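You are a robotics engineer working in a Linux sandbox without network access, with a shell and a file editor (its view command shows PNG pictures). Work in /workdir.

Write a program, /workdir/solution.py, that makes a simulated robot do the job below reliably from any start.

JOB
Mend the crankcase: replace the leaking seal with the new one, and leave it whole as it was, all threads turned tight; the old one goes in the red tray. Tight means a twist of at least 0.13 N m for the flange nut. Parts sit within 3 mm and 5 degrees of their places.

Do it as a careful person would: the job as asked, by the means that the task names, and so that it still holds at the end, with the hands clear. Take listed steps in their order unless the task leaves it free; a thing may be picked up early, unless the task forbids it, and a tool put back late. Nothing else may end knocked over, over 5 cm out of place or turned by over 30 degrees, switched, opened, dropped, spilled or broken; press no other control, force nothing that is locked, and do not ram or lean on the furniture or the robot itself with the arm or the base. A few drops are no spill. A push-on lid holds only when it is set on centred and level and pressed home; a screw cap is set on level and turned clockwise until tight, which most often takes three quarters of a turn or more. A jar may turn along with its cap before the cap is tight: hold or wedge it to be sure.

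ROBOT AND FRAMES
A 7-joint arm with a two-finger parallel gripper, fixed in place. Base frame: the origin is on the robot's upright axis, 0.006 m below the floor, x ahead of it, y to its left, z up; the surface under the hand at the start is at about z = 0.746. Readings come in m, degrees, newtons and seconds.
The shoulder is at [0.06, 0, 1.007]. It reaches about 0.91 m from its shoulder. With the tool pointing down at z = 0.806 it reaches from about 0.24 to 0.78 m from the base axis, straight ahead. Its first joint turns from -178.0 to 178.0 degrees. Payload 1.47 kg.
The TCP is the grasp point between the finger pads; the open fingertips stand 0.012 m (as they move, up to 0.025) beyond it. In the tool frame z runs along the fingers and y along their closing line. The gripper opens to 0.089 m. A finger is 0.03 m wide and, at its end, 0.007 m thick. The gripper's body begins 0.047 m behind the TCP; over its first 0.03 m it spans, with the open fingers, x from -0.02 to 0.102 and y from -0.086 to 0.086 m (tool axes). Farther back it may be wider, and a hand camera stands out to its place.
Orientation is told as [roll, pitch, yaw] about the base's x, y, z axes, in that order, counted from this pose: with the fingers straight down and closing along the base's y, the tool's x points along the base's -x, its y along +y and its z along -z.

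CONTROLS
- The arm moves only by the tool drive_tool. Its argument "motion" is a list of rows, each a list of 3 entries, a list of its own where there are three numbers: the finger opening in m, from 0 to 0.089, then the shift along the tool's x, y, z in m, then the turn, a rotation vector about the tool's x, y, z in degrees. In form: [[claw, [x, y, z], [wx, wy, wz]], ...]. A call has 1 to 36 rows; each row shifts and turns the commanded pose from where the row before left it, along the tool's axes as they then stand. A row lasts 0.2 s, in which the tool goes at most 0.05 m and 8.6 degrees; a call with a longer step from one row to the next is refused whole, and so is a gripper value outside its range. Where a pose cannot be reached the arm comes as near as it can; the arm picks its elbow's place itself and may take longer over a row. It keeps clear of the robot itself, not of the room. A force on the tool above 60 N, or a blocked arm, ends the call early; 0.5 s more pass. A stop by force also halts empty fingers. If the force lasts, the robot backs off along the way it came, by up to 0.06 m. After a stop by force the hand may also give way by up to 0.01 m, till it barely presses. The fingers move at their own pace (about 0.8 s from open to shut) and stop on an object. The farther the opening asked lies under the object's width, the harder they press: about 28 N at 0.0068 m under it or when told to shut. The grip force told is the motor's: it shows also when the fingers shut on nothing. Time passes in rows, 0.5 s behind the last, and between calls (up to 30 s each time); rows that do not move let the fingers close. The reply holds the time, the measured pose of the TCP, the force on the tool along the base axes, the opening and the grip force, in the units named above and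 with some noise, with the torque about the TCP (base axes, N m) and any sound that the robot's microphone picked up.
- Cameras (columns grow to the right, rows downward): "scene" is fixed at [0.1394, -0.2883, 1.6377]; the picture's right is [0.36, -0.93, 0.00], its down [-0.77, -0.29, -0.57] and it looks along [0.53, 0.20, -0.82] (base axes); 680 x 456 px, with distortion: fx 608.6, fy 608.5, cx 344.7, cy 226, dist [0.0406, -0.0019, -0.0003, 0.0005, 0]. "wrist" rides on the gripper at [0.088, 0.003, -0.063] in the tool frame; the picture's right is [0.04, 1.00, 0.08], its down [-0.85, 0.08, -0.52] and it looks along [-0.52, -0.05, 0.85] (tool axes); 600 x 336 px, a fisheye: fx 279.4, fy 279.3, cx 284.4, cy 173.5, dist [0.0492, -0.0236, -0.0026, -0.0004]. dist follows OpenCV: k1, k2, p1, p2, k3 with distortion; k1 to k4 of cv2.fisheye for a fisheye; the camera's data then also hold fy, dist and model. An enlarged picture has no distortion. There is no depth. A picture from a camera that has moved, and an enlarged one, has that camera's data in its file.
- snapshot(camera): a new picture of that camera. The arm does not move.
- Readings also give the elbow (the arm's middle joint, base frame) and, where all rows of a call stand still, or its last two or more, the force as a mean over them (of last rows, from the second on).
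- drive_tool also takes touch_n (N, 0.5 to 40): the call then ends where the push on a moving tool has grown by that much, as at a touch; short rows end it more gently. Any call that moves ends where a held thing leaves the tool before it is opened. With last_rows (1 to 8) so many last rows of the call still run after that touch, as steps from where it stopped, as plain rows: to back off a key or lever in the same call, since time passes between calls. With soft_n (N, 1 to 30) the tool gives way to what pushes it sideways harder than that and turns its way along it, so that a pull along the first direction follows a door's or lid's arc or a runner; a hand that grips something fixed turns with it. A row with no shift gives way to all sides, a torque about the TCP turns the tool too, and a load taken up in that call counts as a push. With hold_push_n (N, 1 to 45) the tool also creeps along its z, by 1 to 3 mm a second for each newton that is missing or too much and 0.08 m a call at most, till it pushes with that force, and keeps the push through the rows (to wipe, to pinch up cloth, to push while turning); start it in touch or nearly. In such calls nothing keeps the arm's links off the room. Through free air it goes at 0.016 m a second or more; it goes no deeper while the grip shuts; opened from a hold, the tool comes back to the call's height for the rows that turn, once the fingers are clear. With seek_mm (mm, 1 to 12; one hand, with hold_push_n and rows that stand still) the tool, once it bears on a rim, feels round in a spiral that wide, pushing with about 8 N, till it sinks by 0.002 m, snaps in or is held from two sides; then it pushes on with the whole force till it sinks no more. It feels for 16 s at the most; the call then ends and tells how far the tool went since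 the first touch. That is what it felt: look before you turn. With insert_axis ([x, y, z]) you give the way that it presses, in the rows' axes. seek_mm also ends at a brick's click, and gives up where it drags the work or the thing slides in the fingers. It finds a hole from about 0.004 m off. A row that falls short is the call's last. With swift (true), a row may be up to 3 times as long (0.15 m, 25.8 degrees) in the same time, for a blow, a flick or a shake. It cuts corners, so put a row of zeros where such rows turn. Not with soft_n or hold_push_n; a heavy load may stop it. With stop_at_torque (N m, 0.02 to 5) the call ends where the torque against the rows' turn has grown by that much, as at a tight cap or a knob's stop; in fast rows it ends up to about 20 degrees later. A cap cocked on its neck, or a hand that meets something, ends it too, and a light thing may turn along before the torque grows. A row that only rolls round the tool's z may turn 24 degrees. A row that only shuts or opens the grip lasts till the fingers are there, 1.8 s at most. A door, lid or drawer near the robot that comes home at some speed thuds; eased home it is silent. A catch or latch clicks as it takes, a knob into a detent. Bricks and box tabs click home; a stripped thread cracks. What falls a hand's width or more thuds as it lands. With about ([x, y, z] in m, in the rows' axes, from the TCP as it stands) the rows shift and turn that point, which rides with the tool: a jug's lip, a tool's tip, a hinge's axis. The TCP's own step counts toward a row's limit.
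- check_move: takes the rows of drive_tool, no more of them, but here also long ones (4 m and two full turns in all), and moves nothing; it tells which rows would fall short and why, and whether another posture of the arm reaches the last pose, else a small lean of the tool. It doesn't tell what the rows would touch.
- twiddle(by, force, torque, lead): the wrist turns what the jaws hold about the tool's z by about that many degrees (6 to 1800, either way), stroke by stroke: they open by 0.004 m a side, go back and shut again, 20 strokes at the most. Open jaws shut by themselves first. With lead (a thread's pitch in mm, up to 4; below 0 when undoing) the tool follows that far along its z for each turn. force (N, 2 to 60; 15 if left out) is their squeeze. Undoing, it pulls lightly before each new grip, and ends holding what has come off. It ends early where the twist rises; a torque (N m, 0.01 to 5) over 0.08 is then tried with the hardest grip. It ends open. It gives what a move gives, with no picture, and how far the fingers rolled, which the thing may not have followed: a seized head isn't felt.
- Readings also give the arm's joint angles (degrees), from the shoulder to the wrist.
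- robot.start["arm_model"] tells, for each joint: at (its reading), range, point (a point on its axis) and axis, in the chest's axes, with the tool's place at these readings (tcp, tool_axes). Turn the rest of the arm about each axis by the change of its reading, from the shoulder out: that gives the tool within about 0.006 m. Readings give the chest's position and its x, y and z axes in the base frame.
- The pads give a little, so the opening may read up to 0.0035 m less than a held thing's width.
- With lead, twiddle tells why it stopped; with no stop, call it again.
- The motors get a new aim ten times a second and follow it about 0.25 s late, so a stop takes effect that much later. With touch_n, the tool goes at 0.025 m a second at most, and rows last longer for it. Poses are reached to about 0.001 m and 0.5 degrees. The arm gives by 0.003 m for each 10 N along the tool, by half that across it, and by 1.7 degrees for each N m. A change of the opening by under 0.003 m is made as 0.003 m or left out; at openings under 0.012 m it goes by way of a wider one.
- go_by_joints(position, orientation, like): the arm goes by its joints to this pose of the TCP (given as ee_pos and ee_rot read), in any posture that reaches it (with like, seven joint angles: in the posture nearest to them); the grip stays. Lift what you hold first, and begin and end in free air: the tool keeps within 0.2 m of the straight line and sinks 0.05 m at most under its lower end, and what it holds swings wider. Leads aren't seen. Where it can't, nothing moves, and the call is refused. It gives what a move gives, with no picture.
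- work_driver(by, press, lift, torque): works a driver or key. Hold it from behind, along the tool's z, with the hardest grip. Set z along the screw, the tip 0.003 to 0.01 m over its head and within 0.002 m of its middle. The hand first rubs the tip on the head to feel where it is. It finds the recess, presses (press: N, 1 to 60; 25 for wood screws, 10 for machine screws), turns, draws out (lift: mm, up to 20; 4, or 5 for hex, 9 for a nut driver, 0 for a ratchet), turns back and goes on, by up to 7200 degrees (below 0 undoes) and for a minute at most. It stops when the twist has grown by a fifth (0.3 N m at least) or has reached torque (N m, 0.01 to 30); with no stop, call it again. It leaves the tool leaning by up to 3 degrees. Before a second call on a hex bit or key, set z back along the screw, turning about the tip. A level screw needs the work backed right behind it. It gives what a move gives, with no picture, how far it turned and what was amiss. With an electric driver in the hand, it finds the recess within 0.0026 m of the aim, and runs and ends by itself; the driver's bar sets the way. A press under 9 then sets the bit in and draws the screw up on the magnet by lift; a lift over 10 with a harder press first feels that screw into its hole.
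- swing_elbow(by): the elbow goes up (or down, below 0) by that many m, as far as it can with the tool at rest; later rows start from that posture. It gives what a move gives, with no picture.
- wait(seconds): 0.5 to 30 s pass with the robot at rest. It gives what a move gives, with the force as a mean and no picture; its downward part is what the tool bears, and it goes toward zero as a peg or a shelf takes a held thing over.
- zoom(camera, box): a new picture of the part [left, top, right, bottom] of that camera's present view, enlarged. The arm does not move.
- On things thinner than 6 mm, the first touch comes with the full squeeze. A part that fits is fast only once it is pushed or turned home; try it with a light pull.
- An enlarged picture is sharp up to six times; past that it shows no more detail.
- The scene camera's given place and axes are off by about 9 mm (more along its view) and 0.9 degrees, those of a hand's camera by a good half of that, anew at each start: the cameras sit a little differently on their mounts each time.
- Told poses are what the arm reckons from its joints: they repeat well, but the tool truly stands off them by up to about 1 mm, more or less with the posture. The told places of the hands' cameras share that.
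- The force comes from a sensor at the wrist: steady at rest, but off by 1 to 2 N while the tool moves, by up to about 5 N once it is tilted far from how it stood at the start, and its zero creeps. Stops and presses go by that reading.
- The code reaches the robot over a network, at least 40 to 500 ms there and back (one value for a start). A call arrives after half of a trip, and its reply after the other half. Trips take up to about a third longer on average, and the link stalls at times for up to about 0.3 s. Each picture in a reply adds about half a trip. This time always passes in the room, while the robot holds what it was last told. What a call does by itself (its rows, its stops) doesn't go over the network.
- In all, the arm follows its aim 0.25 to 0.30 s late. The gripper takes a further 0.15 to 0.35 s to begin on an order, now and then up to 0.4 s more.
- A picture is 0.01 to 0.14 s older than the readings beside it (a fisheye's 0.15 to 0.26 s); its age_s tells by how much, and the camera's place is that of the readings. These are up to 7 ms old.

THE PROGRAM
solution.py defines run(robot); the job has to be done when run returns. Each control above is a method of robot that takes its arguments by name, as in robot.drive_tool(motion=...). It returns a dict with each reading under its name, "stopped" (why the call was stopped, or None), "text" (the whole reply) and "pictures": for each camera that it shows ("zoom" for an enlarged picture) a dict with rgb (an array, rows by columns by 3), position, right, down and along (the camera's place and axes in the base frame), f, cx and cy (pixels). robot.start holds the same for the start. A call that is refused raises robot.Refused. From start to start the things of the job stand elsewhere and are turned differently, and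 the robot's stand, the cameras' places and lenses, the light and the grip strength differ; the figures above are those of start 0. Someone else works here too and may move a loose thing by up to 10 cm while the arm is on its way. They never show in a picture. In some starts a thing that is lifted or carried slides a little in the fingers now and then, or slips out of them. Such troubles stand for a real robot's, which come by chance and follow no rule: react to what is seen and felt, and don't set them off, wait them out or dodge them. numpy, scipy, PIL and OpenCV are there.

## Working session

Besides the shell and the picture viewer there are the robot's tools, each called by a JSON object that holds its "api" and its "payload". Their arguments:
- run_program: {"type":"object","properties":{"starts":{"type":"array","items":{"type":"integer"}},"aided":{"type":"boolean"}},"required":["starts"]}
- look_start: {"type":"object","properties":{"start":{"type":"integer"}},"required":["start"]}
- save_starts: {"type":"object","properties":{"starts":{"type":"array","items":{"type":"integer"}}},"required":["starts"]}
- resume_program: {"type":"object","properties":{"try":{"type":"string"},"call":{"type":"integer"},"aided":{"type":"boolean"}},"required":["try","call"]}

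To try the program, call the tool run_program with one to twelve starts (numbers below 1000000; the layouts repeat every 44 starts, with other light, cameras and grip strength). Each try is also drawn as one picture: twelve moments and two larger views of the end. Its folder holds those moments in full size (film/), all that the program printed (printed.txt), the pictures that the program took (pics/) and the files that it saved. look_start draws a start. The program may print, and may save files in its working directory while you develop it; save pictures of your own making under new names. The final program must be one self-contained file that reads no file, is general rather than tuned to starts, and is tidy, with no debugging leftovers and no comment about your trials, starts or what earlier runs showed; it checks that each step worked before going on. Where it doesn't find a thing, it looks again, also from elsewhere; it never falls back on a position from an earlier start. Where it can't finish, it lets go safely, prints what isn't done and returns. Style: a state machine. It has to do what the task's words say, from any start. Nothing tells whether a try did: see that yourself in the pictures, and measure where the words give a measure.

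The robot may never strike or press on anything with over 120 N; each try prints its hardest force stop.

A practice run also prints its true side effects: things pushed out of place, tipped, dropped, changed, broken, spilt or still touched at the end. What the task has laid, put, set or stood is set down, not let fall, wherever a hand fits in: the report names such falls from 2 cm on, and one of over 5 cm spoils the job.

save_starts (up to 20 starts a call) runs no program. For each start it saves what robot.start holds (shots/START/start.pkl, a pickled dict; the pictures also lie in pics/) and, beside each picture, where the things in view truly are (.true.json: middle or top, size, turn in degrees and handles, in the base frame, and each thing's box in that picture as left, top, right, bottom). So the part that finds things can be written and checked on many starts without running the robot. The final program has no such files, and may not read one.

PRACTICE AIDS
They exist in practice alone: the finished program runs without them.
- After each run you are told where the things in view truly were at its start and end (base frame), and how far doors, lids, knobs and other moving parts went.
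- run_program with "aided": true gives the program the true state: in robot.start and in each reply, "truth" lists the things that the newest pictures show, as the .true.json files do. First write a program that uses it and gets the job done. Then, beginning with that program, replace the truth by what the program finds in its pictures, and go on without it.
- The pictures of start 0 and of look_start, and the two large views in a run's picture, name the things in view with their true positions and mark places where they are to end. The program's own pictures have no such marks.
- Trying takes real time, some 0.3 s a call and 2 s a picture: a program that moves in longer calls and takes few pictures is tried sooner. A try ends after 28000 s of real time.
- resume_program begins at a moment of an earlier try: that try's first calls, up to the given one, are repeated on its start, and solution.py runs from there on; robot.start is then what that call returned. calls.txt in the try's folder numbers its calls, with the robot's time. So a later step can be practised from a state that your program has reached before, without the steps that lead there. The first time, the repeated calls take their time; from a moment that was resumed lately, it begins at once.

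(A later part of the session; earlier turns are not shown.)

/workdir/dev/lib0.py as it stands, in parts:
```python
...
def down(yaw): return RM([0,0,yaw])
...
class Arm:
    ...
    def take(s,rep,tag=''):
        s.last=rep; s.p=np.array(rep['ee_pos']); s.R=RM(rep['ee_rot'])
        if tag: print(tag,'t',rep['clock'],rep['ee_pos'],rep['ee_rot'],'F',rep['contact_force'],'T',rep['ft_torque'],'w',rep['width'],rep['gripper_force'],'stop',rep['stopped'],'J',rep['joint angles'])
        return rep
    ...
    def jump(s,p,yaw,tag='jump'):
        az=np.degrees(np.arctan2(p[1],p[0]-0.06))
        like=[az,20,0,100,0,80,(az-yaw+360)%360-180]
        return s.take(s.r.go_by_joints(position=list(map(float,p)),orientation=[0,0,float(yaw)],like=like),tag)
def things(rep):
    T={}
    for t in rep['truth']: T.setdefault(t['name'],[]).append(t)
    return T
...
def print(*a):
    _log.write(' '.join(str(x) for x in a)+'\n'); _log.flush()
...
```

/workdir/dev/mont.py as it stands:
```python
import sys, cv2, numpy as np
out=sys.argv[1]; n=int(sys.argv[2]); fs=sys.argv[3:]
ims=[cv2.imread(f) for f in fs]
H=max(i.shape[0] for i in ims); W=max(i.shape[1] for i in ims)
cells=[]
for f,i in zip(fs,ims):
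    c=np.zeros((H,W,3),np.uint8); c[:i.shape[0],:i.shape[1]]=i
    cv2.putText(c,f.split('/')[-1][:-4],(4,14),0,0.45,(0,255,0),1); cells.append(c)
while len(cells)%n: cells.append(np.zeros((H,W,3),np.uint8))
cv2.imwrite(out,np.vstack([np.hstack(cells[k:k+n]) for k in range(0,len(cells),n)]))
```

```bash
cd /workdir; ls runs/007_start1; sed 's/ J \[.*//' runs/007_start1/log.txt | cut -c1-420; python3 dev/mont.py view/m.png 4 $(ls runs/007_start1/pics/*zoom.png); python3 -c "
import cv2; i=cv2.imread('view/m.png'); cv2.imwrite('view/m.png',cv2.resize(i,None,fx=.55,fy=.55,interpolation=cv2.INTER_AREA))"
```

```text
calls.txt
film
film.png
log.txt
pics
printed.txt
solution.py
table 0.735
jump t 4.0 [0.5166, -0.4604, 0.9996] [0.0, 0.0, 168.9] F [0.3, 0.1, -0.2] T [-0.02, 0.06, 0.01] w 0.0887 0.0 stop None
touch t 11.9 [0.5153, -0.4599, 0.746] [0.0, 0.0, 169.3] F [0.2, -0.3, 0.3] T [0.06, 0.02, 0.01] w 0.0887 0.1 stop stopped in row 23: the force on the tool changed by as much as was asked; the commanded pose now lies on the row's line, as far along as the tool got
wait t 13.1 [0.5153, -0.46, 0.7461] [0.1, 0.0, 169.3] F [0.2, -0.2, -0.1] T [0.04, 0.02, 0.0] w 0.0887 0.0 stop None
   w 0.089 tip 0.011099999999999999
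touch t 19.3 [0.5162, -0.46, 0.7523] [0.1, 0.0, 168.8] F [0.0, -0.3, 0.7] T [0.05, 0.01, 0.01] w 0.07 0.1 stop stopped in row 17: the force on the tool changed by as much as was asked; the commanded pose now lies on the row's line, as far along as the tool got
wait t 20.4 [0.5162, -0.4599, 0.7523] [0.1, 0.0, 168.8] F [-0.1, -0.1, 0.2] T [0.0, -0.01, 0.0] w 0.07 0.1 stop None
   w 0.07 tip 0.017299999999999982
touch t 26.3 [0.5158, -0.4601, 0.7565] [0.0, 0.0, 168.8] F [0.0, 0.1, 0.5] T [0.02, 0.02, 0.01] w 0.05 0.5 stop stopped in row 15: the force on the tool changed by as much as was asked; the commanded pose now lies on the row's line, as far along as the tool got
wait t 27.5 [0.5158, -0.4602, 0.7565] [0.1, 0.0, 168.8] F [0.3, -0.1, 0.3] T [0.02, 0.04, 0.01] w 0.05 0.1 stop None
   w 0.05 tip 0.021499999999999964
touch t 33.1 [0.5161, -0.4604, 0.7583] [-0.3, 0.0, 169.3] F [0.4, 0.1, 0.5] T [-0.01, 0.03, 0.01] w 0.0347 0.1 stop stopped in row 14: the force on the tool changed by as much as was asked; the commanded pose now lies on the row's line, as far along as the tool got
wait t 34.3 [0.516, -0.4602, 0.7584] [-0.3, 0.0, 169.3] F [0.2, -0.2, 0.3] T [0.01, 0.03, 0.0] w 0.0347 0.2 stop None
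   w 0.035 tip 0.023399999999999976
touch t 39.6 [0.5165, -0.4597, 0.7592] [-0.3, 0.0, 168.8] F [0.2, 0.0, 0.4] T [0.02, 0.04, 0.0] w 0.02 0.0 stop stopped in row 13: the force on the tool changed by as much as was asked; the commanded pose now lies on the row's line, as far along as the tool got
wait t 40.8 [0.5165, -0.4597, 0.7592] [-0.3, 0.0, 168.8] F [0.4, -0.1, 0.0] T [0.02, 0.07, 0.01] w 0.02 0.0 stop None
   w 0.02 tip 0.0242
touch t 46.3 [0.5158, -0.4596, 0.7589] [0.4, -0.1, 168.8] F [0.1, 0.2, 0.9] T [0.02, 0.04, 0.01] w 0.0121 0.3 stop stopped in row 14: the force on the tool changed by as much as was asked; the commanded pose now lies on the row's line, as far along as the tool got
wait t 47.5 [0.5158, -0.4597, 0.7589] [0.4, -0.1, 168.8] F [0.0, -0.1, 0.1] T [0.03, 0.01, 0.0] w 0.0121 0.0 stop None
   w 0.012 tip 0.023900000000000032
touch t 53.0 [0.5157, -0.4606, 0.758] [0.1, 0.2, 169.5] F [0.2, 0.0, 0.6] T [0.02, 0.05, 0.0] w 0.0 22.2 stop stopped in row 14: the force on the tool changed by as much as was asked; the commanded pose now lies on the row's line, as far along as the tool got
wait t 54.1 [0.5157, -0.4607, 0.758] [0.1, 0.3, 169.5] F [0.5, -0.3, 0.4] T [0.04, 0.1, 0.0] w 0.0 22.1 stop None
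   w 0.0 tip 0.02300000000000002
['mean force: [0.28, -0.1, 0.4]']
move t 56.3 [0.517, -0.4605, 1.0009] [0.1, 0.3, 169.6] F [0.4, -0.2, 0.3] T [0.03, 0.08, 0.0] w 0.0248 0.0 stop None
move t 58.5 [0.6516, -0.1979, 0.9998] [-0.2, -0.2, 168.6] F [0.3, -0.6, -0.1] T [0.07, 0.04, 0.0] w 0.0248 0.0 stop None
move t 60.0 [0.6519, -0.1951, 0.8693] [-0.3, -0.1, 168.7] F [0.1, -0.3, 0.1] T [0.03, 0.02, 0.01] w 0.0248 0.1 stop None
move t 61.4 [0.6498, -0.1963, 0.8517] [-0.3, -0.2, 168.7] F [0.5, -0.1, 0.0] T [0.01, 0.08, 0.0] w 0.0248 0.0 stop None
wait t 62.6 [0.65, -0.1963, 0.8522] [-0.3, -0.1, 168.7] F [0.6, -0.2, 0.3] T [0.02, 0.08, 0.0] w 0.0248 0.2 stop None
grip t 64.0 [0.65, -0.1968, 0.8521] [-0.2, -0.2, 168.6] F [-2.1, -0.8, 0.5] T [0.05, 0.08, 0.02] w 0.0124 17.2 stop None
twiddle -60 t 70.4 [0.6502, -0.1968, 0.8524] [-0.1, -0.1, -131.3] F [0.4, -0.2, 0.0] T [0.02, 0.07, 0.0] w 0.0196 0.0 stop None
['mean force: [0.33, -0.27, 0.11]', 'fingers rolled: -60.0', 'strokes: 1'] 9.470272302627563
[{'name': 'flange nut', 'centre': [0.651, -0.196, 0.83], 'size': [0.016, 0.016, 0.01], 'yaw': -41.0, 'tilt': 0, 'foot_top_z': [0.824, 0.835]}, {'name': 'flange nut', 'centre': [0.537, -0.098, 0.829], 'size': [0.016, 0.016, 0.01], 'yaw': -101.0, 'tilt': 0, 'foot_top_z': [0.824, 0.835]}, {'name': 'flange nut', 'centre': [0.509, -0.246, 0.829], 'size': [0.016, 0.016, 0.01], 'yaw': -101.0, 'tilt': 0, 'foot_top_z': [0.824
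twiddle -120 t 91.8 [0.6506, -0.1967, 0.8528] [-0.4, 0.0, -131.0] F [0.3, -0.2, -0.1] T [0.02, 0.04, -0.01] w 0.0196 0.0 stop None
['mean force: [0.35, -0.19, -0.04]', 'fingers rolled: -120.0', 'strokes: 3'] 17.749919176101685
[{'name': 'flange nut', 'centre': [0.651, -0.196, 0.83], 'size': [0.016, 0.016, 0.01], 'yaw': 79.0, 'tilt': 0, 'foot_top_z': [0.825, 0.835]}, {'name': 'flange nut', 'centre': [0.537, -0.098, 0.829], 'size': [0.016, 0.016, 0.01], 'yaw': -101.0, 'tilt': 0, 'foot_top_z': [0.824, 0.835]}, {'name': 'flange nut', 'centre': [0.509, -0.246, 0.829], 'size': [0.016, 0.016, 0.01], 'yaw': -101.0, 'tilt': 0, 'foot_top_z': [0.824,
twiddle -360 t 129.5 [0.6508, -0.1967, 0.8544] [-0.5, -0.3, -130.8] F [0.5, -0.1, 0.0] T [0.01, 0.08, 0.0] w 0.0196 0.0 stop None
['mean force: [0.41, -0.15, -0.13]', 'fingers rolled: -360.0', 'strokes: 4'] 29.341190338134766
[{'name': 'flange nut', 'centre': [0.651, -0.196, 0.831], 'size': [0.016, 0.016, 0.01], 'yaw': 79.0, 'tilt': 0, 'foot_top_z': [0.826, 0.837]}, {'name': 'flange nut', 'centre': [0.537, -0.098, 0.829], 'size': [0.016, 0.016, 0.01], 'yaw': -101.0, 'tilt': 0, 'foot_top_z': [0.824, 0.835]}, {'name': 'flange nut', 'centre': [0.509, -0.246, 0.829], 'size': [0.016, 0.016, 0.01], 'yaw': -101.0, 'tilt': 0, 'foot_top_z': [0.824
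twiddle -360 t 164.5 [0.6506, -0.1966, 0.8562] [-0.6, -0.7, -130.5] F [0.4, -0.1, -0.1] T [0.02, 0.06, 0.0] w 0.0196 0.1 stop None
['mean force: [0.38, -0.32, -0.15]', 'fingers rolled: -360.0', 'strokes: 4'] 23.757919549942017
[{'name': 'flange nut', 'centre': [0.651, -0.196, 0.833], 'size': [0.016, 0.016, 0.01], 'yaw': 79.0, 'tilt': 0, 'foot_top_z': [0.827, 0.838]}, {'name': 'flange nut', 'centre': [0.537, -0.098, 0.829], 'size': [0.016, 0.016, 0.01], 'yaw': -101.0, 'tilt': 0, 'foot_top_z': [0.824, 0.835]}, {'name': 'flange nut', 'centre': [0.509, -0.246, 0.829], 'size': [0.016, 0.016, 0.01], 'yaw': -101.0, 'tilt': 0, 'foot_top_z': [0.824
twiddle -720 t 227.1 [0.651, -0.1962, 0.8589] [-1.0, -0.8, -130.1] F [0.5, -0.5, 0.2] T [0.08, 0.08, 0.0] w 0.0196 0.0 stop None
['mean force: [0.52, -0.29, 0.06]', 'fingers rolled: -720.0', 'strokes: 6'] 41.58608269691467
[{'name': 'flange nut', 'centre': [0.651, -0.196, 0.835], 'size': [0.016, 0.016, 0.01], 'yaw': 80.0, 'tilt': 0, 'foot_top_z': [0.83, 0.841]}, {'name': 'flange nut', 'centre': [0.537, -0.098, 0.829], 'size': [0.016, 0.016, 0.01], 'yaw': -101.0, 'tilt': 0, 'foot_top_z': [0.824, 0.835]}, {'name': 'flange nut', 'centre': [0.509, -0.246, 0.829], 'size': [0.016, 0.016, 0.01], 'yaw': -101.0, 'tilt': 0, 'foot_top_z': [0.824,
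twiddle -720 t 246.6 [0.6505, -0.1964, 0.8661] [-0.7, 1.1, -29.9] F [0.5, -0.3, -0.1] T [0.04, 0.08, -0.01] w 0.0124 28.2 stop it has come off its thread and is still held
['fingers rolled: -280.0', 'strokes: 3', 'stopped: it has come off its thread and is still held'] 13.55153512954712
[{'name': 'flange nut', 'centre': [0.65, -0.196, 0.842], 'size': [0.016, 0.016, 0.01], 'yaw': 0.0, 'tilt': 1, 'foot_top_z': [0.836, 0.847]}, {'name': 'flange nut', 'centre': [0.537, -0.098, 0.829], 'size': [0.016, 0.016, 0.01], 'yaw': -101.0, 'tilt': 0, 'foot_top_z': [0.824, 0.835]}, {'name': 'flange nut', 'centre': [0.509, -0.246, 0.829], 'size': [0.016, 0.016, 0.01], 'yaw': -101.0, 'tilt': 0, 'foot_top_z': [0.824, 
```

View /workdir/view/m.png

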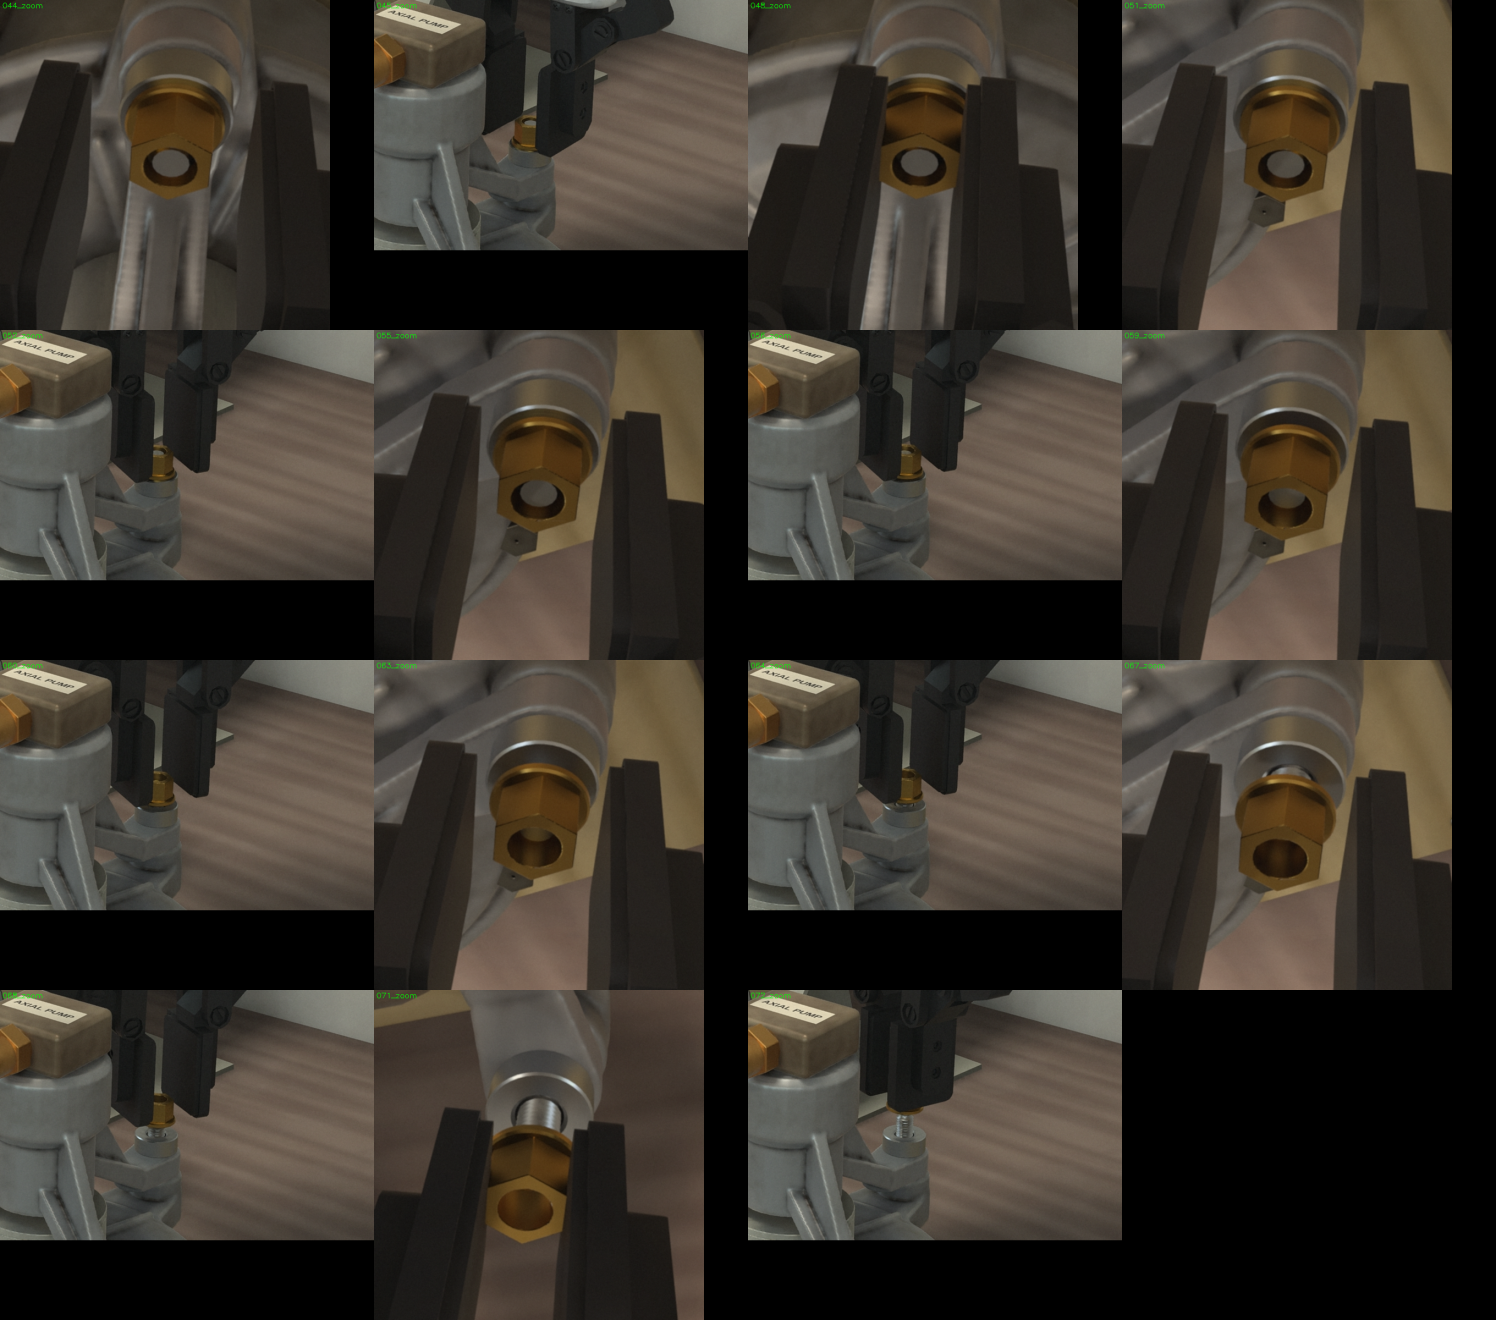

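```bash
cd /workdir && cat dev/lib0.py > solution.py; cat >> solution.py <<'E'
def run(robot):
    t0=time.time(); print('wall',t0)
    A=Arm(robot); T=things(robot.start)
    c=np.array(T['splash shield'][0]['centre'])
    yaw=T['splash shield'][0]['yaw']+270
    q=np.array([c[0],c[1],1.02]); R=down(yaw)
    def err(tag,q,R):
        print(tag,'t',A.last['clock'],np.round((A.p-q)*1e3,1),np.round(np.degrees(Rot.from_matrix(A.R@R.T).as_rotvec()),1),A.last['joint angles'])
    A.jump(q,yaw,tag=''); err('jump',q,R)
    A.take(robot.wait(seconds=1)); err('  wait',q,R)
    def rel(d,n,claw=0.03,still=0):
        nonlocal q
        d=np.array(d,float)
        A.take(robot.drive_tool(motion=[[claw,(R.T@d/n).tolist(),[0,0,0]]]*n+[[claw,[0,0,0],[0,0,0]]]*still)); q=q+d; err('rel %s'%(d*1e3),q,R)
    for d in ([0.08,0,0],[0,0.1,0],[0,0,-0.04],[-0.1,0,0],[0,-0.1,0],[0,0,0.04]):
        rel(d,3); A.take(robot.wait(seconds=0.5)); err('  wait',q,R); A.take(robot.wait(seconds=2)); err('  wait',q,R)
    for k in range(4): rel([0,0.0003,0],1)
    for k in range(4): rel([0,-0.0003,0],1)
    for k in range(4): rel([0.0003,0,0],1)
    for k in range(4): rel([0,0,-0.001],1)
    for a in (120,-240,240,-120):
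        n=abs(a)//24
        A.take(robot.drive_tool(motion=[[0.03,[0,0,0],[0,0,a/n]]]*n)); R=R@Rot.from_rotvec([0,0,np.radians(a)]).as_matrix(); err('roll %d'%a,q,R)
        A.take(robot.wait(seconds=0.5)); err('  wait',q,R)
    print('wall',time.time()-t0)
E
```

```text
(no output)
```

{"api": "run_program", "payload": {"starts": [1,2,3], "aided": true}}

```text
start 1: the program ran to its end; ended at 61 s after 44 calls; force stops 0; side effects: none; picture: runs/008_start1/film.png
truly, at the start (base frame, m): splash shield middle [0.566, -0.18, 0.812], turned -101.0 degrees; three-legged pump middle [0.587, -0.184, 0.857], turned -101.0 degrees; steel spacer middle [0.651, -0.196, 0.82], turned -101.0 degrees; steel spacer middle [0.537, -0.098, 0.82], turned -101.0 degrees; steel spacer middle [0.509, -0.246, 0.82], turned -101.0 degrees; new seal middle [0.714, -0.316, 0.741], turned -168.0 degrees; flange nut middle [0.651, -0.196, 0.829], turned -101.0 degrees; flange nut middle [0.537, -0.098, 0.829], turned -101.0 degrees; flange nut middle [0.509, -0.246, 0.829], turned -101.0 degrees; red tray top [0.681, 0.024, 0.739], turned -97.0 degrees; peg board middle [0.499, 0.055, 0.742], turned -124.0 degrees
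truly, at the end (base frame, m): splash shield middle [0.566, -0.18, 0.812], turned -101.0 degrees; three-legged pump middle [0.587, -0.184, 0.857], turned -101.0 degrees; steel spacer middle [0.651, -0.196, 0.82], turned -101.0 degrees; steel spacer middle [0.537, -0.098, 0.82], turned -101.0 degrees; steel spacer middle [0.509, -0.246, 0.82], turned -101.0 degrees; new seal middle [0.714, -0.316, 0.741], turned -168.0 degrees; flange nut middle [0.651, -0.196, 0.829], turned -101.0 degrees; flange nut middle [0.537, -0.098, 0.829], turned -101.0 degrees; flange nut middle [0.509, -0.246, 0.829], turned -101.0 degrees; red tray top [0.681, 0.024, 0.739], turned -97.0 degrees; peg board middle [0.499, 0.055, 0.742], turned -124.0 degrees; red tray middle [0.681, 0.024, 0.745], turned -97.0 degrees

start 2: the program ran to its end; ended at 69 s after 44 calls; force stops 0; side effects: none; picture: runs/008_start2/film.png
truly, at the start (base frame, m): splash shield middle [0.218, -0.579, 0.822], turned -143.0 degrees; three-legged pump middle [0.231, -0.596, 0.867], turned -143.0 degrees; steel spacer middle [0.271, -0.649, 0.83], turned -143.0 degrees; steel spacer middle [0.252, -0.498, 0.83], turned -143.0 degrees; steel spacer middle [0.131, -0.59, 0.83], turned -143.0 degrees; new seal middle [0.155, -0.714, 0.749], turned -106.0 degrees; flange nut middle [0.271, -0.649, 0.839], turned -143.0 degrees; flange nut middle [0.252, -0.498, 0.839], turned -143.0 degrees; flange nut middle [0.131, -0.59, 0.839], turned -143.0 degrees; red tray top [0.444, -0.485, 0.747], turned -141.0 degrees
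truly, at the end (base frame, m): splash shield middle [0.218, -0.579, 0.822], turned -143.0 degrees; three-legged pump middle [0.231, -0.596, 0.867], turned -143.0 degrees; steel spacer middle [0.271, -0.649, 0.83], turned -143.0 degrees; steel spacer middle [0.252, -0.498, 0.83], turned -143.0 degrees; steel spacer middle [0.131, -0.59, 0.83], turned -143.0 degrees; new seal middle [0.155, -0.714, 0.749], turned -106.0 degrees; flange nut middle [0.271, -0.649, 0.839], turned -143.0 degrees; flange nut middle [0.252, -0.498, 0.839], turned -143.0 degrees; flange nut middle [0.131, -0.59, 0.839], turned -143.0 degrees; red tray top [0.444, -0.485, 0.747], turned -141.0 degrees; red tray middle [0.444, -0.485, 0.754], turned -141.0 degrees; peg board middle [0.35, -0.35, 0.75], turned -102.0 degrees; leaflet middle [0.573, -0.666, 0.873], turned -152.0 degrees

start 3: the program ran to its end; ended at 63 s after 44 calls; force stops 0; side effects: none; picture: runs/008_start3/film.png
truly, at the start (base frame, m): splash shield middle [0.588, -0.079, 0.817], turned -86.0 degrees; three-legged pump middle [0.61, -0.078, 0.863], turned -86.0 degrees; steel spacer middle [0.676, -0.073, 0.825], turned -86.0 degrees; steel spacer middle [0.539, -0.006, 0.825], turned -86.0 degrees; steel spacer middle [0.55, -0.159, 0.825], turned -86.0 degrees; new seal middle [0.48, -0.171, 0.745], turned -72.0 degrees; flange nut middle [0.676, -0.073, 0.834], turned -86.0 degrees; flange nut middle [0.539, -0.006, 0.834], turned -86.0 degrees; flange nut middle [0.55, -0.159, 0.834], turned -86.0 degrees; red tray top [0.648, 0.131, 0.742], turned -92.0 degrees; peg board middle [0.474, 0.212, 0.745], turned -26.0 degrees
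truly, at the end (base frame, m): splash shield middle [0.588, -0.079, 0.817], turned -86.0 degrees; three-legged pump middle [0.61, -0.078, 0.863], turned -86.0 degrees; steel spacer middle [0.676, -0.073, 0.825], turned -86.0 degrees; steel spacer middle [0.539, -0.006, 0.825], turned -86.0 degrees; steel spacer middle [0.55, -0.159, 0.825], turned -86.0 degrees; new seal middle [0.48, -0.171, 0.745], turned -72.0 degrees; flange nut middle [0.676, -0.073, 0.834], turned -86.0 degrees; flange nut middle [0.539, -0.006, 0.834], turned -86.0 degrees; flange nut middle [0.55, -0.159, 0.834], turned -86.0 degrees; red tray top [0.648, 0.131, 0.742], turned -92.0 degrees; red tray middle [0.648, 0.131, 0.749], turned -92.0 degrees; peg board middle [0.474, 0.212, 0.745], turned -26.0 degrees
```

```bash
cd /workdir; ls runs; grep wall runs/00[89]*/log.txt runs/010*/log.txt; cat runs/008_start1/log.txt; sed 's/\] \[[^]]*,.*/]/' runs/*_start2/log.txt | head -34
```

```text
002_start1
005_start10
006_start0
007_start1
008_start1
008_start2
008_start3
runs/008_start1/log.txt:wall 1799106186.0516949
runs/008_start1/log.txt:wall 28.47800350189209
runs/008_start2/log.txt:wall 1799106188.757229
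runs/008_start2/log.txt:wall 31.617528915405273
runs/008_start3/log.txt:wall 1799106188.2912037
runs/008_start3/log.txt:wall 29.603766918182373
wall 1799106186.0516949
jump t 3.5 [ 0.   0.3 -0.1] [-0.1  0.  -0. ] [-21.8, 11.6, 2.6, 93.9, -0.7, 74.6, -8.0]
  wait t 5.1 [-0.3  0.1  0. ] [-0.1  0.  -0.2] [-21.8, 11.5, 2.6, 94.0, -0.7, 74.5, -8.0]
rel [80.  0.  0.] t 6.9 [ 0.   0.  -0.3] [-0.1  0.1  0.2] [-16.4, 28.9, -0.9, 69.2, 0.3, 82.0, -6.5]
  wait t 8.0 [ 0.   0.  -0.1] [-0.1  0.1  0.2] [-16.4, 28.8, -0.9, 69.3, 0.3, 82.0, -6.5]
  wait t 10.6 [ 0.   0.  -0.2] [-0.1  0.1  0.2] [-16.4, 28.8, -0.9, 69.3, 0.3, 82.0, -6.5]
rel [  0. 100.   0.] t 11.8 [-0.4  0.1  0.5] [-0.1  0.  -0.2] [-8.7, 23.4, 1.3, 77.4, -0.7, 79.3, 3.8]
  wait t 12.8 [-0.3  0.4  0.4] [-0.1  0.  -0.1] [-8.7, 23.4, 1.3, 77.4, -0.6, 79.3, 3.7]
  wait t 15.4 [-0.3  0.4  0.5] [-0.1  0.  -0.1] [-8.7, 23.4, 1.3, 77.4, -0.6, 79.3, 3.7]
rel [  0.   0. -40.] t 16.6 [-0.6  0.3 -0.9] [-0.1  0.1 -0.1] [-8.7, 23.6, 1.2, 83.8, -0.6, 72.8, 3.7]
  wait t 17.7 [-0.2  0.2  0. ] [-0.1  0.  -0.1] [-8.7, 23.5, 1.3, 83.8, -0.6, 72.7, 3.7]
  wait t 20.3 [-0.2  0.3  0. ] [-0.1  0.  -0.1] [-8.7, 23.5, 1.3, 83.8, -0.6, 72.7, 3.7]
rel [-100.    0.    0.] t 21.7 [ 0.2 -0.2  0.2] [-0.1  0.  -0.1] [-9.9, 3.8, 0.6, 110.2, -0.1, 65.9, 1.9]
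  wait t 22.7 [ 0.2 -0.3  0.2] [-0.1  0.  -0.1] [-9.9, 3.9, 0.5, 110.1, -0.1, 66.0, 1.8]
  wait t 25.3 [ 0.2 -0.3  0.1] [-0.1  0.  -0.1] [-9.9, 3.9, 0.5, 110.1, -0.1, 66.0, 1.8]
rel [   0. -100.    0.] t 26.5 [ 0.   0.1 -0.1] [ 0.1  0.1 -0. ] [-16.0, 8.9, -4.6, 104.0, 0.8, 67.3, -9.9]
  wait t 27.6 [ 0.  -0.6  0. ] [-0.1  0.  -0.1] [-16.0, 8.8, -4.6, 104.0, 0.7, 67.2, -9.7]
  wait t 30.2 [ 0.  -0.6 -0.1] [-0.1  0.  -0.1] [-16.0, 8.8, -4.6, 104.0, 0.7, 67.2, -9.7]
rel [ 0.  0. 40.] t 31.4 [ 0.2 -0.5 -0.4] [-0.1  0.  -0.1] [-16.0, 7.9, -4.7, 98.7, 0.6, 73.4, -9.7]
  wait t 32.5 [ 0.3 -0.4 -0.6] [-0.1  0.  -0.1] [-16.0, 8.0, -4.7, 98.7, 0.6, 73.4, -9.7]
  wait t 35.1 [ 0.3 -0.5 -0.5] [-0.1  0.  -0.1] [-16.0, 7.9, -4.7, 98.7, 0.6, 73.4, -9.7]
rel [0.  0.3 0. ] t 35.9 [-0.3  0.2  0. ] [-0.1  0.  -0.1] [-15.9, 7.8, -4.7, 98.9, 0.6, 73.4, -9.6]
rel [0.  0.3 0. ] t 36.7 [-0.4 -0.2  0. ] [-0.1  0.  -0.1] [-15.9, 7.8, -4.7, 98.8, 0.6, 73.4, -9.6]
rel [0.  0.3 0. ] t 37.5 [-0.4 -0.5  0. ] [-0.1  0.  -0.1] [-15.9, 7.8, -4.7, 98.8, 0.6, 73.4, -9.6]
rel [0.  0.3 0. ] t 38.4 [-0.4 -0.7  0. ] [-0.1  0.  -0.1] [-15.9, 7.8, -4.7, 98.8, 0.6, 73.4, -9.6]
rel [ 0.  -0.3  0. ] t 39.2 [-0.4 -0.5  0. ] [-0.1  0.  -0.1] [-15.9, 7.8, -4.7, 98.8, 0.6, 73.4, -9.6]
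rel [ 0.  -0.3  0. ] t 40.0 [-0.4 -0.2  0. ] [-0.1  0.  -0.1] [-15.9, 7.8, -4.7, 98.8, 0.6, 73.4, -9.6]
rel [ 0.  -0.3  0. ] t 40.8 [-0.4  0.2  0. ] [-0.1  0.  -0.1] [-15.9, 7.8, -4.7, 98.8, 0.6, 73.4, -9.6]
rel [ 0.  -0.3  0. ] t 41.7 [ 0.2 -0.3 -0.3] [-0.1  0.  -0.1] [-16.0, 7.9, -4.7, 98.7, 0.6, 73.4, -9.7]
rel [0.3 0.  0. ] t 42.5 [ 0.  -0.4 -0.2] [-0.1  0.  -0.1] [-16.0, 7.9, -4.7, 98.7, 0.6, 73.4, -9.7]
rel [0.3 0.  0. ] t 43.3 [-0.3 -0.4 -0.2] [-0.1  0.  -0.1] [-16.0, 7.9, -4.7, 98.7, 0.6, 73.4, -9.7]
rel [0.3 0.  0. ] t 44.1 [ 0.4  0.1 -0.3] [-0.1  0.  -0.1] [-15.9, 8.1, -4.7, 98.5, 0.6, 73.5, -9.6]
rel [0.3 0.  0. ] t 45.0 [ 0.1  0.  -0.3] [-0.1  0.  -0.1] [-15.9, 8.1, -4.7, 98.5, 0.6, 73.5, -9.6]
rel [ 0.  0. -1.] t 45.8 [ 0.1  0.1 -0.3] [-0.1  0.  -0.1] [-15.9, 8.1, -4.7, 98.6, 0.6, 73.3, -9.6]
rel [ 0.  0. -1.] t 46.6 [-0.2  0.1 -0.3] [-0.1  0.  -0.1] [-15.9, 8.1, -4.7, 98.8, 0.6, 73.1, -9.6]
rel [ 0.  0. -1.] t 47.4 [-0.2  0.1  0.7] [-0.1  0.  -0.1] [-15.9, 8.1, -4.7, 98.8, 0.6, 73.1, -9.6]
rel [ 0.  0. -1.] t 48.2 [-0.1  0.1 -0.1] [-0.1  0.  -0.1] [-15.9, 8.1, -4.7, 99.1, 0.6, 72.9, -9.6]
roll 120 t 49.9 [ 0.   0.  -0.1] [ 0.1  0.1 -0.1] [-9.2, 8.3, -12.0, 99.0, 1.8, 72.9, 109.4]
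  wait t 50.9 [-0.1 -0.2 -0.1] [0.1 0.1 0.2] [-9.2, 8.3, -12.0, 99.0, 1.8, 73.0, 109.2]
roll -240 t 53.7 [0.1 0.1 0.4] [ 0.1 -0.2  0.1] [-21.1, 8.0, 0.9, 99.1, 0.0, 72.7, -129.4]
  wait t 54.7 [ 0.  -0.4  0.4] [ 0.1 -0.2  0. ] [-21.2, 8.0, 0.9, 99.1, 0.0, 72.7, -129.3]
roll 240 t 57.4 [ 0.2 -0.6  0.3] [ 0.1  0.  -0.3] [-7.9, 8.4, -13.5, 98.9, 2.2, 73.0, 109.4]
  wait t 58.4 [ 0.4 -0.1  0.3] [0.1 0.  0. ] [-7.9, 8.4, -13.4, 98.9, 2.2, 73.0, 109.1]
roll -120 t 60.1 [-0.1 -0.7  0.2] [0.  0.1 0.2] [-14.1, 8.3, -6.7, 98.8, 0.9, 73.1, -10.2]
  wait t 61.1 [ 0.1 -0.6  0.1] [ 0.   0.1 -0.1] [-14.1, 8.3, -6.7, 98.8, 0.9, 73.1, -9.9]
wall 28.47800350189209
wall 1799106188.757229
jump t 3.0 [ 0.6 -0.6 -0.1] [ 0.2  0.  -0. ]
  wait t 4.7 [ 0.1 -0.5  0.1] [ 0.1 -0.  -0.2]
rel [80.  0.  0.] t 6.7 [-0.2  0.6 -0.1] [ 0.2  0.1 -0. ]
  wait t 7.9 [-0.3  0.5 -0.2] [ 0.2  0.1 -0. ]
  wait t 10.7 [-0.4  0.5 -0.2] [ 0.2  0.1 -0. ]
rel [  0. 100.   0.] t 12.3 [-0.2  0.3  0.3] [0.  0.1 0. ]
  wait t 13.5 [-0.3  0.3  0. ] [ 0.2  0.1 -0. ]
  wait t 16.3 [-0.3  0.3  0. ] [ 0.2  0.1 -0. ]
rel [  0.   0. -40.] t 17.7 [ 0.3 -0.1  0.1] [ 0.2  0.1 -0. ]
  wait t 19.0 [0.3 0.1 0.2] [ 0.2  0.1 -0. ]
  wait t 21.8 [0.3 0.1 0.1] [ 0.2  0.1 -0. ]
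rel [-100.    0.    0.] t 23.2 [ 0.   1.3 -0.8] [0.1 0.1 0.1]
  wait t 24.5 [-0.3  0.7  0.1] [0.1 0.2 0. ]
  wait t 27.2 [-0.3  0.7  0.1] [0.1 0.2 0. ]
rel [   0. -100.    0.] t 28.6 [0.9 0.  0.1] [0.2 0.2 0.1]
  wait t 29.9 [0.3 0.7 0. ] [0.1 0.2 0. ]
  wait t 32.7 [0.3 0.7 0. ] [0.1 0.2 0. ]
rel [ 0.  0. 40.] t 34.2 [ 0.1  0.4 -0.1] [0.1 0.2 0. ]
  wait t 35.5 [ 0.3  0.3 -0.1] [0.1 0.2 0. ]
  wait t 38.2 [ 0.3  0.3 -0.1] [0.1 0.2 0. ]
rel [0.  0.3 0. ] t 39.3 [ 0.3  0.  -0.1] [0.1 0.2 0. ]
rel [0.  0.3 0. ] t 40.3 [ 0.3 -0.3 -0.1] [0.1 0.2 0. ]
rel [0.  0.3 0. ] t 41.3 [ 0.3 -0.6 -0.1] [0.1 0.2 0. ]
rel [0.  0.3 0. ] t 42.3 [-0.3  0.5 -0.2] [0.1 0.2 0. ]
rel [ 0.  -0.3  0. ] t 43.4 [-0.3  0.7 -0.1] [0.1 0.2 0. ]
rel [ 0.  -0.3  0. ] t 44.4 [ 0.5 -0.2  0. ] [0.1 0.2 0. ]
rel [ 0.  -0.3  0. ] t 45.5 [0.4 0.2 0. ] [0.1 0.2 0. ]
rel [ 0.  -0.3  0. ] t 46.5 [0.4 0.4 0. ] [0.1 0.2 0. ]
rel [0.3 0.  0. ] t 47.5 [0.1 0.4 0. ] [0.1 0.2 0. ]
rel [0.3 0.  0. ] t 48.5 [-0.2  0.4  0. ] [0.1 0.2 0. ]
rel [0.3 0.  0. ] t 49.5 [-0.5  0.4  0. ] [0.1 0.2 0. ]
rel [0.3 0.  0. ] t 50.5 [ 0.2 -0.1  0. ] [0.1 0.2 0. ]
rel [ 0.  0. -1.] t 51.6 [ 0.   0.1 -0.2] [0.1 0.2 0. ]grep: runs/010*/log.txt: No such file or directory
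```

```bash
cd /workdir
cat > dev/lib1.py <<'E'
import numpy as np, cv2, time, json
from scipy.spatial.transform import Rotation as Rot
_log=open('log.txt','w')
def print(*a):
    _log.write(' '.join(str(x) for x in a)+'\n'); _log.flush()
R0=np.diag([-1.,1.,-1.])
def RM(rpy): return Rot.from_euler('xyz',rpy,degrees=True).as_matrix()@R0
def down(yaw): return RM([0,0,yaw])
def rpy(R): return Rot.from_matrix(R@R0).as_euler('xyz',degrees=True)
def wrap(a): return (a+180)%360-180
def tip(w): return np.interp(w,[0,.012,.02,.035,.05,.07,.089],[.0235,.0243,.0245,.0238,.0219,.0177,.0115])
Z=[0,0,0]
def extra(r):
    return [l for l in r['text'].split('\n') if l.split(':')[0] not in ('clock','ee_pos','ee_rot','contact_force','ft_torque','width','gripper_force','joint angles','elbow','chest position','chest axes',"joints allow a turn about the tool's z of")]
class Arm:
    def __init__(s,robot):
        s.r=robot; s.take(robot.start); s.claw=min(0.089,robot.start['width']); s.cp=s.p.copy(); s.cR=s.R.copy()
    def take(s,rep,tag=''):
        s.last=rep; s.p=np.array(rep['ee_pos']); s.R=RM(rep['ee_rot'])
        if tag: print(tag,'t',rep['clock'],rep['ee_pos'],rep['ee_rot'],'F',rep['contact_force'],'T',rep['ft_torque'],'w',rep['width'],rep['gripper_force'],'j7',rep['joint angles'][6],[e[:110] for e in extra(rep)])
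        return rep
    def move(s,p,R=None,claw=None,step=0.04,ang=8.,tag='',**kw):
        R=s.cR if R is None else R; p=np.array(p,float)
        if claw is not None: s.claw=claw
        dp=p-s.cp; w=Rot.from_matrix(s.cR.T@R).as_rotvec()
        n=max(1,int(np.ceil(max(np.linalg.norm(dp)/step,np.degrees(np.linalg.norm(w))/ang))))
        rows=[[s.claw,((s.cR@Rot.from_rotvec(w*i/n).as_matrix()).T@dp/n).tolist(),np.degrees(w/n).tolist()] for i in range(n)]
        for k in range(0,len(rows),36):
            rep=s.r.drive_tool(motion=rows[k:k+36],**kw); s.take(rep,tag or ('STOP' if rep['stopped'] else ''))
            if rep['stopped']:
                f=(s.p-s.cp)@dp/max(dp@dp,1e-12); s.cp=s.cp+f*dp; s.cR=s.cR@Rot.from_rotvec(w*f).as_matrix(); return rep
        s.cp=p; s.cR=R
        return rep
    def z(s,z,**kw): return s.move([s.cp[0],s.cp[1],z],**kw)
    def grip(s,claw,tag='',n=1):
        s.claw=claw
        return s.take(s.r.drive_tool(motion=[[claw,Z,Z]]*n),tag)
    def roll(s,a,rate=23,tag='',**kw):
        n=int(np.ceil(abs(a)/rate))
        rep=s.take(s.r.drive_tool(motion=[[s.claw,Z,[0,0,a/n]]]*n,**kw),tag)
        if rep['stopped']: s.cR=down(rep['ee_rot'][2])
        else: s.cR=s.cR@Rot.from_rotvec([0,0,np.radians(a)]).as_matrix()
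        return rep
    def wait(s,t=0.5,tag=''): return s.take(s.r.wait(seconds=t),tag)
    def jump(s,p,yaw,tag=''):
        az=np.degrees(np.arctan2(p[1],p[0]-0.06))
        like=[az,20,0,100,0,80,wrap(az-yaw+180)]
        rep=s.take(s.r.go_by_joints(position=list(map(float,p)),orientation=[0,0,float(wrap(yaw))],like=like),tag)
        s.cp=np.array(p,float); s.cR=down(yaw); return rep
def things(rep):
    T={}
    for t in rep['truth']: T.setdefault(t['name'],[]).append(t)
    return T
def project(p,X):
    d=np.atleast_2d(X)-p['position']
    x,y,z=d@p['right'],d@p['down'],d@p['along']
    if p.get('model')=='fisheye':
        r=np.hypot(x,y)+1e-12; th=np.arctan2(r,z); k=p['dist']
        td=th*(1+k[0]*th**2+k[1]*th**4+k[2]*th**6+k[3]*th**8); a,b=x/r*td,y/r*td
    else:
        a,b=x/z,y/z
        if 'dist' in p:
            k=p['dist']; r2=a*a+b*b; g=1+k[0]*r2+k[1]*r2*r2; a,b=a*g,b*g
    return np.c_[p['cx']+p['f']*a,p['cy']+p.get('fy',p['f'])*b]
class Eye:
    def __init__(s,robot,A):
        s.r=robot; s.A=A; s.idx=open('index.jsonl','w')
        s.w=s.note('first',robot.snapshot(camera='wrist'))['pictures']['wrist']
        s.s=s.note('first',robot.snapshot(camera='scene'))['pictures']['scene']
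        s.t=A.R.T@(s.w['position']-A.p); s.C=A.R.T@np.c_[s.w['right'],s.w['down'],s.w['along']]
    def note(s,tag,r,cam=''):
        l=s.A.last
        s.idx.write(json.dumps(dict(tag=tag,cam=cam,p=l['ee_pos'],rot=l['ee_rot'],w=l['width'],J=l['joint angles'],truth=r.get('truth')))+'\n'); s.idx.flush(); return r
    def snap(s,tag,cam='wrist'): return s.note(tag,s.r.snapshot(camera=cam),cam)
    def wrist(s,X,h=50,tag=''):
        C=s.A.R@s.C; p=dict(s.w,position=s.A.p+s.A.R@s.t,right=C[:,0],down=C[:,1],along=C[:,2])
        u,v=project(p,X)[0]; u=np.clip(u,h,600-h); v=np.clip(v,h,336-h)
        return s.note(tag,s.r.zoom(camera='wrist',box=[u-h,v-h,u+h,v+h]),'wrist')
    def scene(s,X,h=38,tag=''):
        u,v=project(s.s,X)[0]; u=np.clip(u,1.5*h,680-1.5*h); v=np.clip(v,h,456-h)
        return s.note(tag,s.r.zoom(camera='scene',box=[u-1.5*h,v-h,u+1.5*h,v+h]),'scene')
def unit(a): return np.array([np.cos(np.radians(a)),np.sin(np.radians(a)),0])
def show(r,name):
    print('   truth',name,[(t['centre'],t['yaw'],t['tilt']) for t in r['truth'] if t['name']==name])
E
cat dev/lib1.py > solution.py; cat >> solution.py <<'E'
def run(robot):
    A=Arm(robot); E=Eye(robot,A); T=things(robot.start)
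    c=np.array(T['splash shield'][0]['centre']); N=[np.array(t['centre']) for t in T['flange nut']]
    zt=T['new seal'][0]['foot_top_z'][0]; top=T['three-legged pump'][0]['foot_top_z'][1]
    a0=T['splash shield'][0]['yaw']+90; yaw=a0+180
    s=np.mean([np.linalg.norm((n-c)[:2]) for n in N])/0.0885; print('scale',s,'table',zt,'top',top)
    up=np.array([0,0,1.]); H=top+0.05
    A.jump([c[0],c[1],H+0.05],yaw)
    for d in (-150,-90,-30,30,90,150):
        A.jump(np.array([c[0],c[1],H-0.005])+0.02*unit(a0+d),yaw+d); A.wait(); E.wrist([c[0],c[1],top-0.025],100,'pump')
    A.grip(0.025)
    for i,n in enumerate(N):
        y=yaw+(0,90,-90)[i]
        A.jump([n[0],n[1],H],y)
        for hz in (0.15,0.055):
            A.z(n[2]+hz)
            for d in ((-100,0,100) if i==0 else (-60,60)):
                A.jump(A.cp,y+d); A.wait(); E.wrist(n+0.004*up,50,'cal%d'%i)
        y=yaw+(0,120,-120)[i]
        y0=yaw+(-60,0,-120)[i]; span=(180,120,120)[i]
        A.jump(A.cp,y0)
        A.z(n[2]-0.002+0.0243,step=0.01)
        done=0
        while done<2100:
            A.grip(0.005)
            r=A.roll(-span,tag='undo %d'%done if done<300 or done>1400 else ''); done+=span
            if done>=2100: break
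            A.grip(0.022)
            A.z(n[2]-0.002+0.0243+min(done/360*0.00125,0.0065))
            A.roll(span)
            if done>1400: show(E.wrist(n+0.008*up,50,'undo'),'flange nut')
        A.z(A.cp[2]+0.012,step=0.003,touch_n=8,tag='pull'); A.wait(); show(E.wrist(A.p-0.02*up,50,'held nut'),'flange nut')
        def park(q,zrel,name):
            A.z(H); A.jump([q[0],q[1],H],yaw); A.z(zt+zrel+0.006); A.z(zt+zrel-0.004,step=0.001,touch_n=3,tag='set'); A.grip(0.03); A.z(zt+0.06); A.wait(); show(E.wrist([q[0],q[1],zt+0.008],50,'parked '+name),name); A.z(H)
        park(c+unit(a0)*(-0.2)+unit(a0+90)*(-0.05*i),0.0243+0.0033,'flange nut')
        A.jump([n[0],n[1],H],y); A.z(n[2]+0.045); A.wait(); E.wrist(n-0.004*up,50,'spacer on')
        A.z(n[2]-0.0053*s-0.006+0.0245,step=0.004,touch_n=4,tag='to spacer'); A.grip(0.012,'grip spacer'); E.wrist(A.p-0.02*up,50,'held spacer on')
        A.z(A.cp[2]+0.03,step=0.004,touch_n=8,tag='pull'); A.wait(); show(E.wrist(A.p-0.02*up,50,'held spacer'),'steel spacer'); E.wrist(n-0.008*up,50,'stud in pump')
        park(c+unit(a0)*(-0.26)+unit(a0+90)*(-0.05*i),0.0245+0.0017,'steel spacer')
        A.grip(0.025)
    A.jump([c[0],c[1],H],yaw); A.grip(0.089)
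E
```

```text
(no output)
```

{"api": "run_program", "payload": {"starts": [1,8], "aided": true}}

```text
start 1: the program ran to its end; ended at 597 s after 427 calls; force stops 3, the hardest at 78 N; side effects: sc nut1 was turned back after it was tightened; picture: runs/009_start1/film.png
truly, at the start (base frame, m): splash shield middle [0.566, -0.18, 0.812], turned -101.0 degrees; three-legged pump middle [0.587, -0.184, 0.857], turned -101.0 degrees; steel spacer middle [0.651, -0.196, 0.82], turned -101.0 degrees; steel spacer middle [0.537, -0.098, 0.82], turned -101.0 degrees; steel spacer middle [0.509, -0.246, 0.82], turned -101.0 degrees; new seal middle [0.714, -0.316, 0.741], turned -168.0 degrees; flange nut middle [0.651, -0.196, 0.829], turned -101.0 degrees; flange nut middle [0.537, -0.098, 0.829], turned -101.0 degrees; flange nut middle [0.509, -0.246, 0.829], turned -101.0 degrees; red tray top [0.681, 0.024, 0.739], turned -97.0 degrees; peg board middle [0.499, 0.055, 0.742], turned -124.0 degrees
truly, at the end (base frame, m): splash shield middle [0.566, -0.18, 0.812], turned -101.0 degrees; three-legged pump middle [0.587, -0.184, 0.857], turned -101.0 degrees; steel spacer middle [0.311, -0.13, 0.738], turned -101.0 degrees; steel spacer middle [0.537, -0.098, 0.82], turned -105.0 degrees; steel spacer middle [0.508, -0.245, 0.82], turned -94.0 degrees; new seal middle [0.714, -0.316, 0.741], turned -168.0 degrees; flange nut middle [0.537, -0.098, 0.829], turned -70.0 degrees; flange nut middle [0.509, -0.246, 0.83], turned -42.0 degrees; red tray top [0.681, 0.024, 0.739], turned -97.0 degrees; red tray middle [0.681, 0.024, 0.745], turned -97.0 degrees; peg board middle [0.499, 0.055, 0.742], turned -124.0 degrees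; engine flywheel middle [0.774, -0.484, 0.755], turned -138.0 degrees

start 8: the program ran to its end; ended at 674 s after 427 calls; force stops 5, the hardest at 81 N; side effects: sc nut2 was turned back after it was tightened; picture: runs/009_start8/film.png
truly, at the start (base frame, m): splash shield middle [0.576, 0.07, 0.83], turned -79.0 degrees; three-legged pump middle [0.598, 0.074, 0.877], turned -79.0 degrees; steel spacer middle [0.666, 0.088, 0.838], turned -79.0 degrees; steel spacer middle [0.515, 0.139, 0.838], turned -79.0 degrees; steel spacer middle [0.546, -0.017, 0.838], turned -79.0 degrees; new seal middle [0.744, 0.136, 0.754], turned -92.0 degrees; flange nut middle [0.666, 0.088, 0.848], turned -79.0 degrees; flange nut middle [0.515, 0.139, 0.848], turned -79.0 degrees; flange nut middle [0.546, -0.017, 0.848], turned -79.0 degrees; red tray top [0.604, 0.303, 0.752], turned -78.0 degrees; peg board middle [0.424, 0.307, 0.755], turned -50.0 degrees; red tray middle [0.604, 0.303, 0.759], turned -78.0 degrees
truly, at the end (base frame, m): splash shield middle [0.576, 0.07, 0.83], turned -79.0 degrees; three-legged pump middle [0.599, 0.074, 0.877], turned -79.0 degrees; steel spacer middle [0.321, 0.02, 0.751], turned -79.0 degrees; steel spacer middle [0.33, -0.028, 0.751], turned 160.0 degrees; steel spacer middle [0.547, -0.017, 0.838], turned -76.0 degrees; new seal middle [0.744, 0.136, 0.754], turned -92.0 degrees; flange nut middle [0.38, 0.033, 0.753], turned 165.0 degrees; flange nut middle [0.39, -0.017, 0.753], turned 140.0 degrees; flange nut middle [0.546, -0.017, 0.849], turned -69.0 degrees; red tray top [0.604, 0.303, 0.752], turned -78.0 degrees; red tray middle [0.604, 0.303, 0.759], turned -78.0 degrees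; peg board middle [0.424, 0.307, 0.755], turned -50.0 degrees; engine flywheel middle [0.865, -0.165, 0.771], turned -32.0 degrees
```

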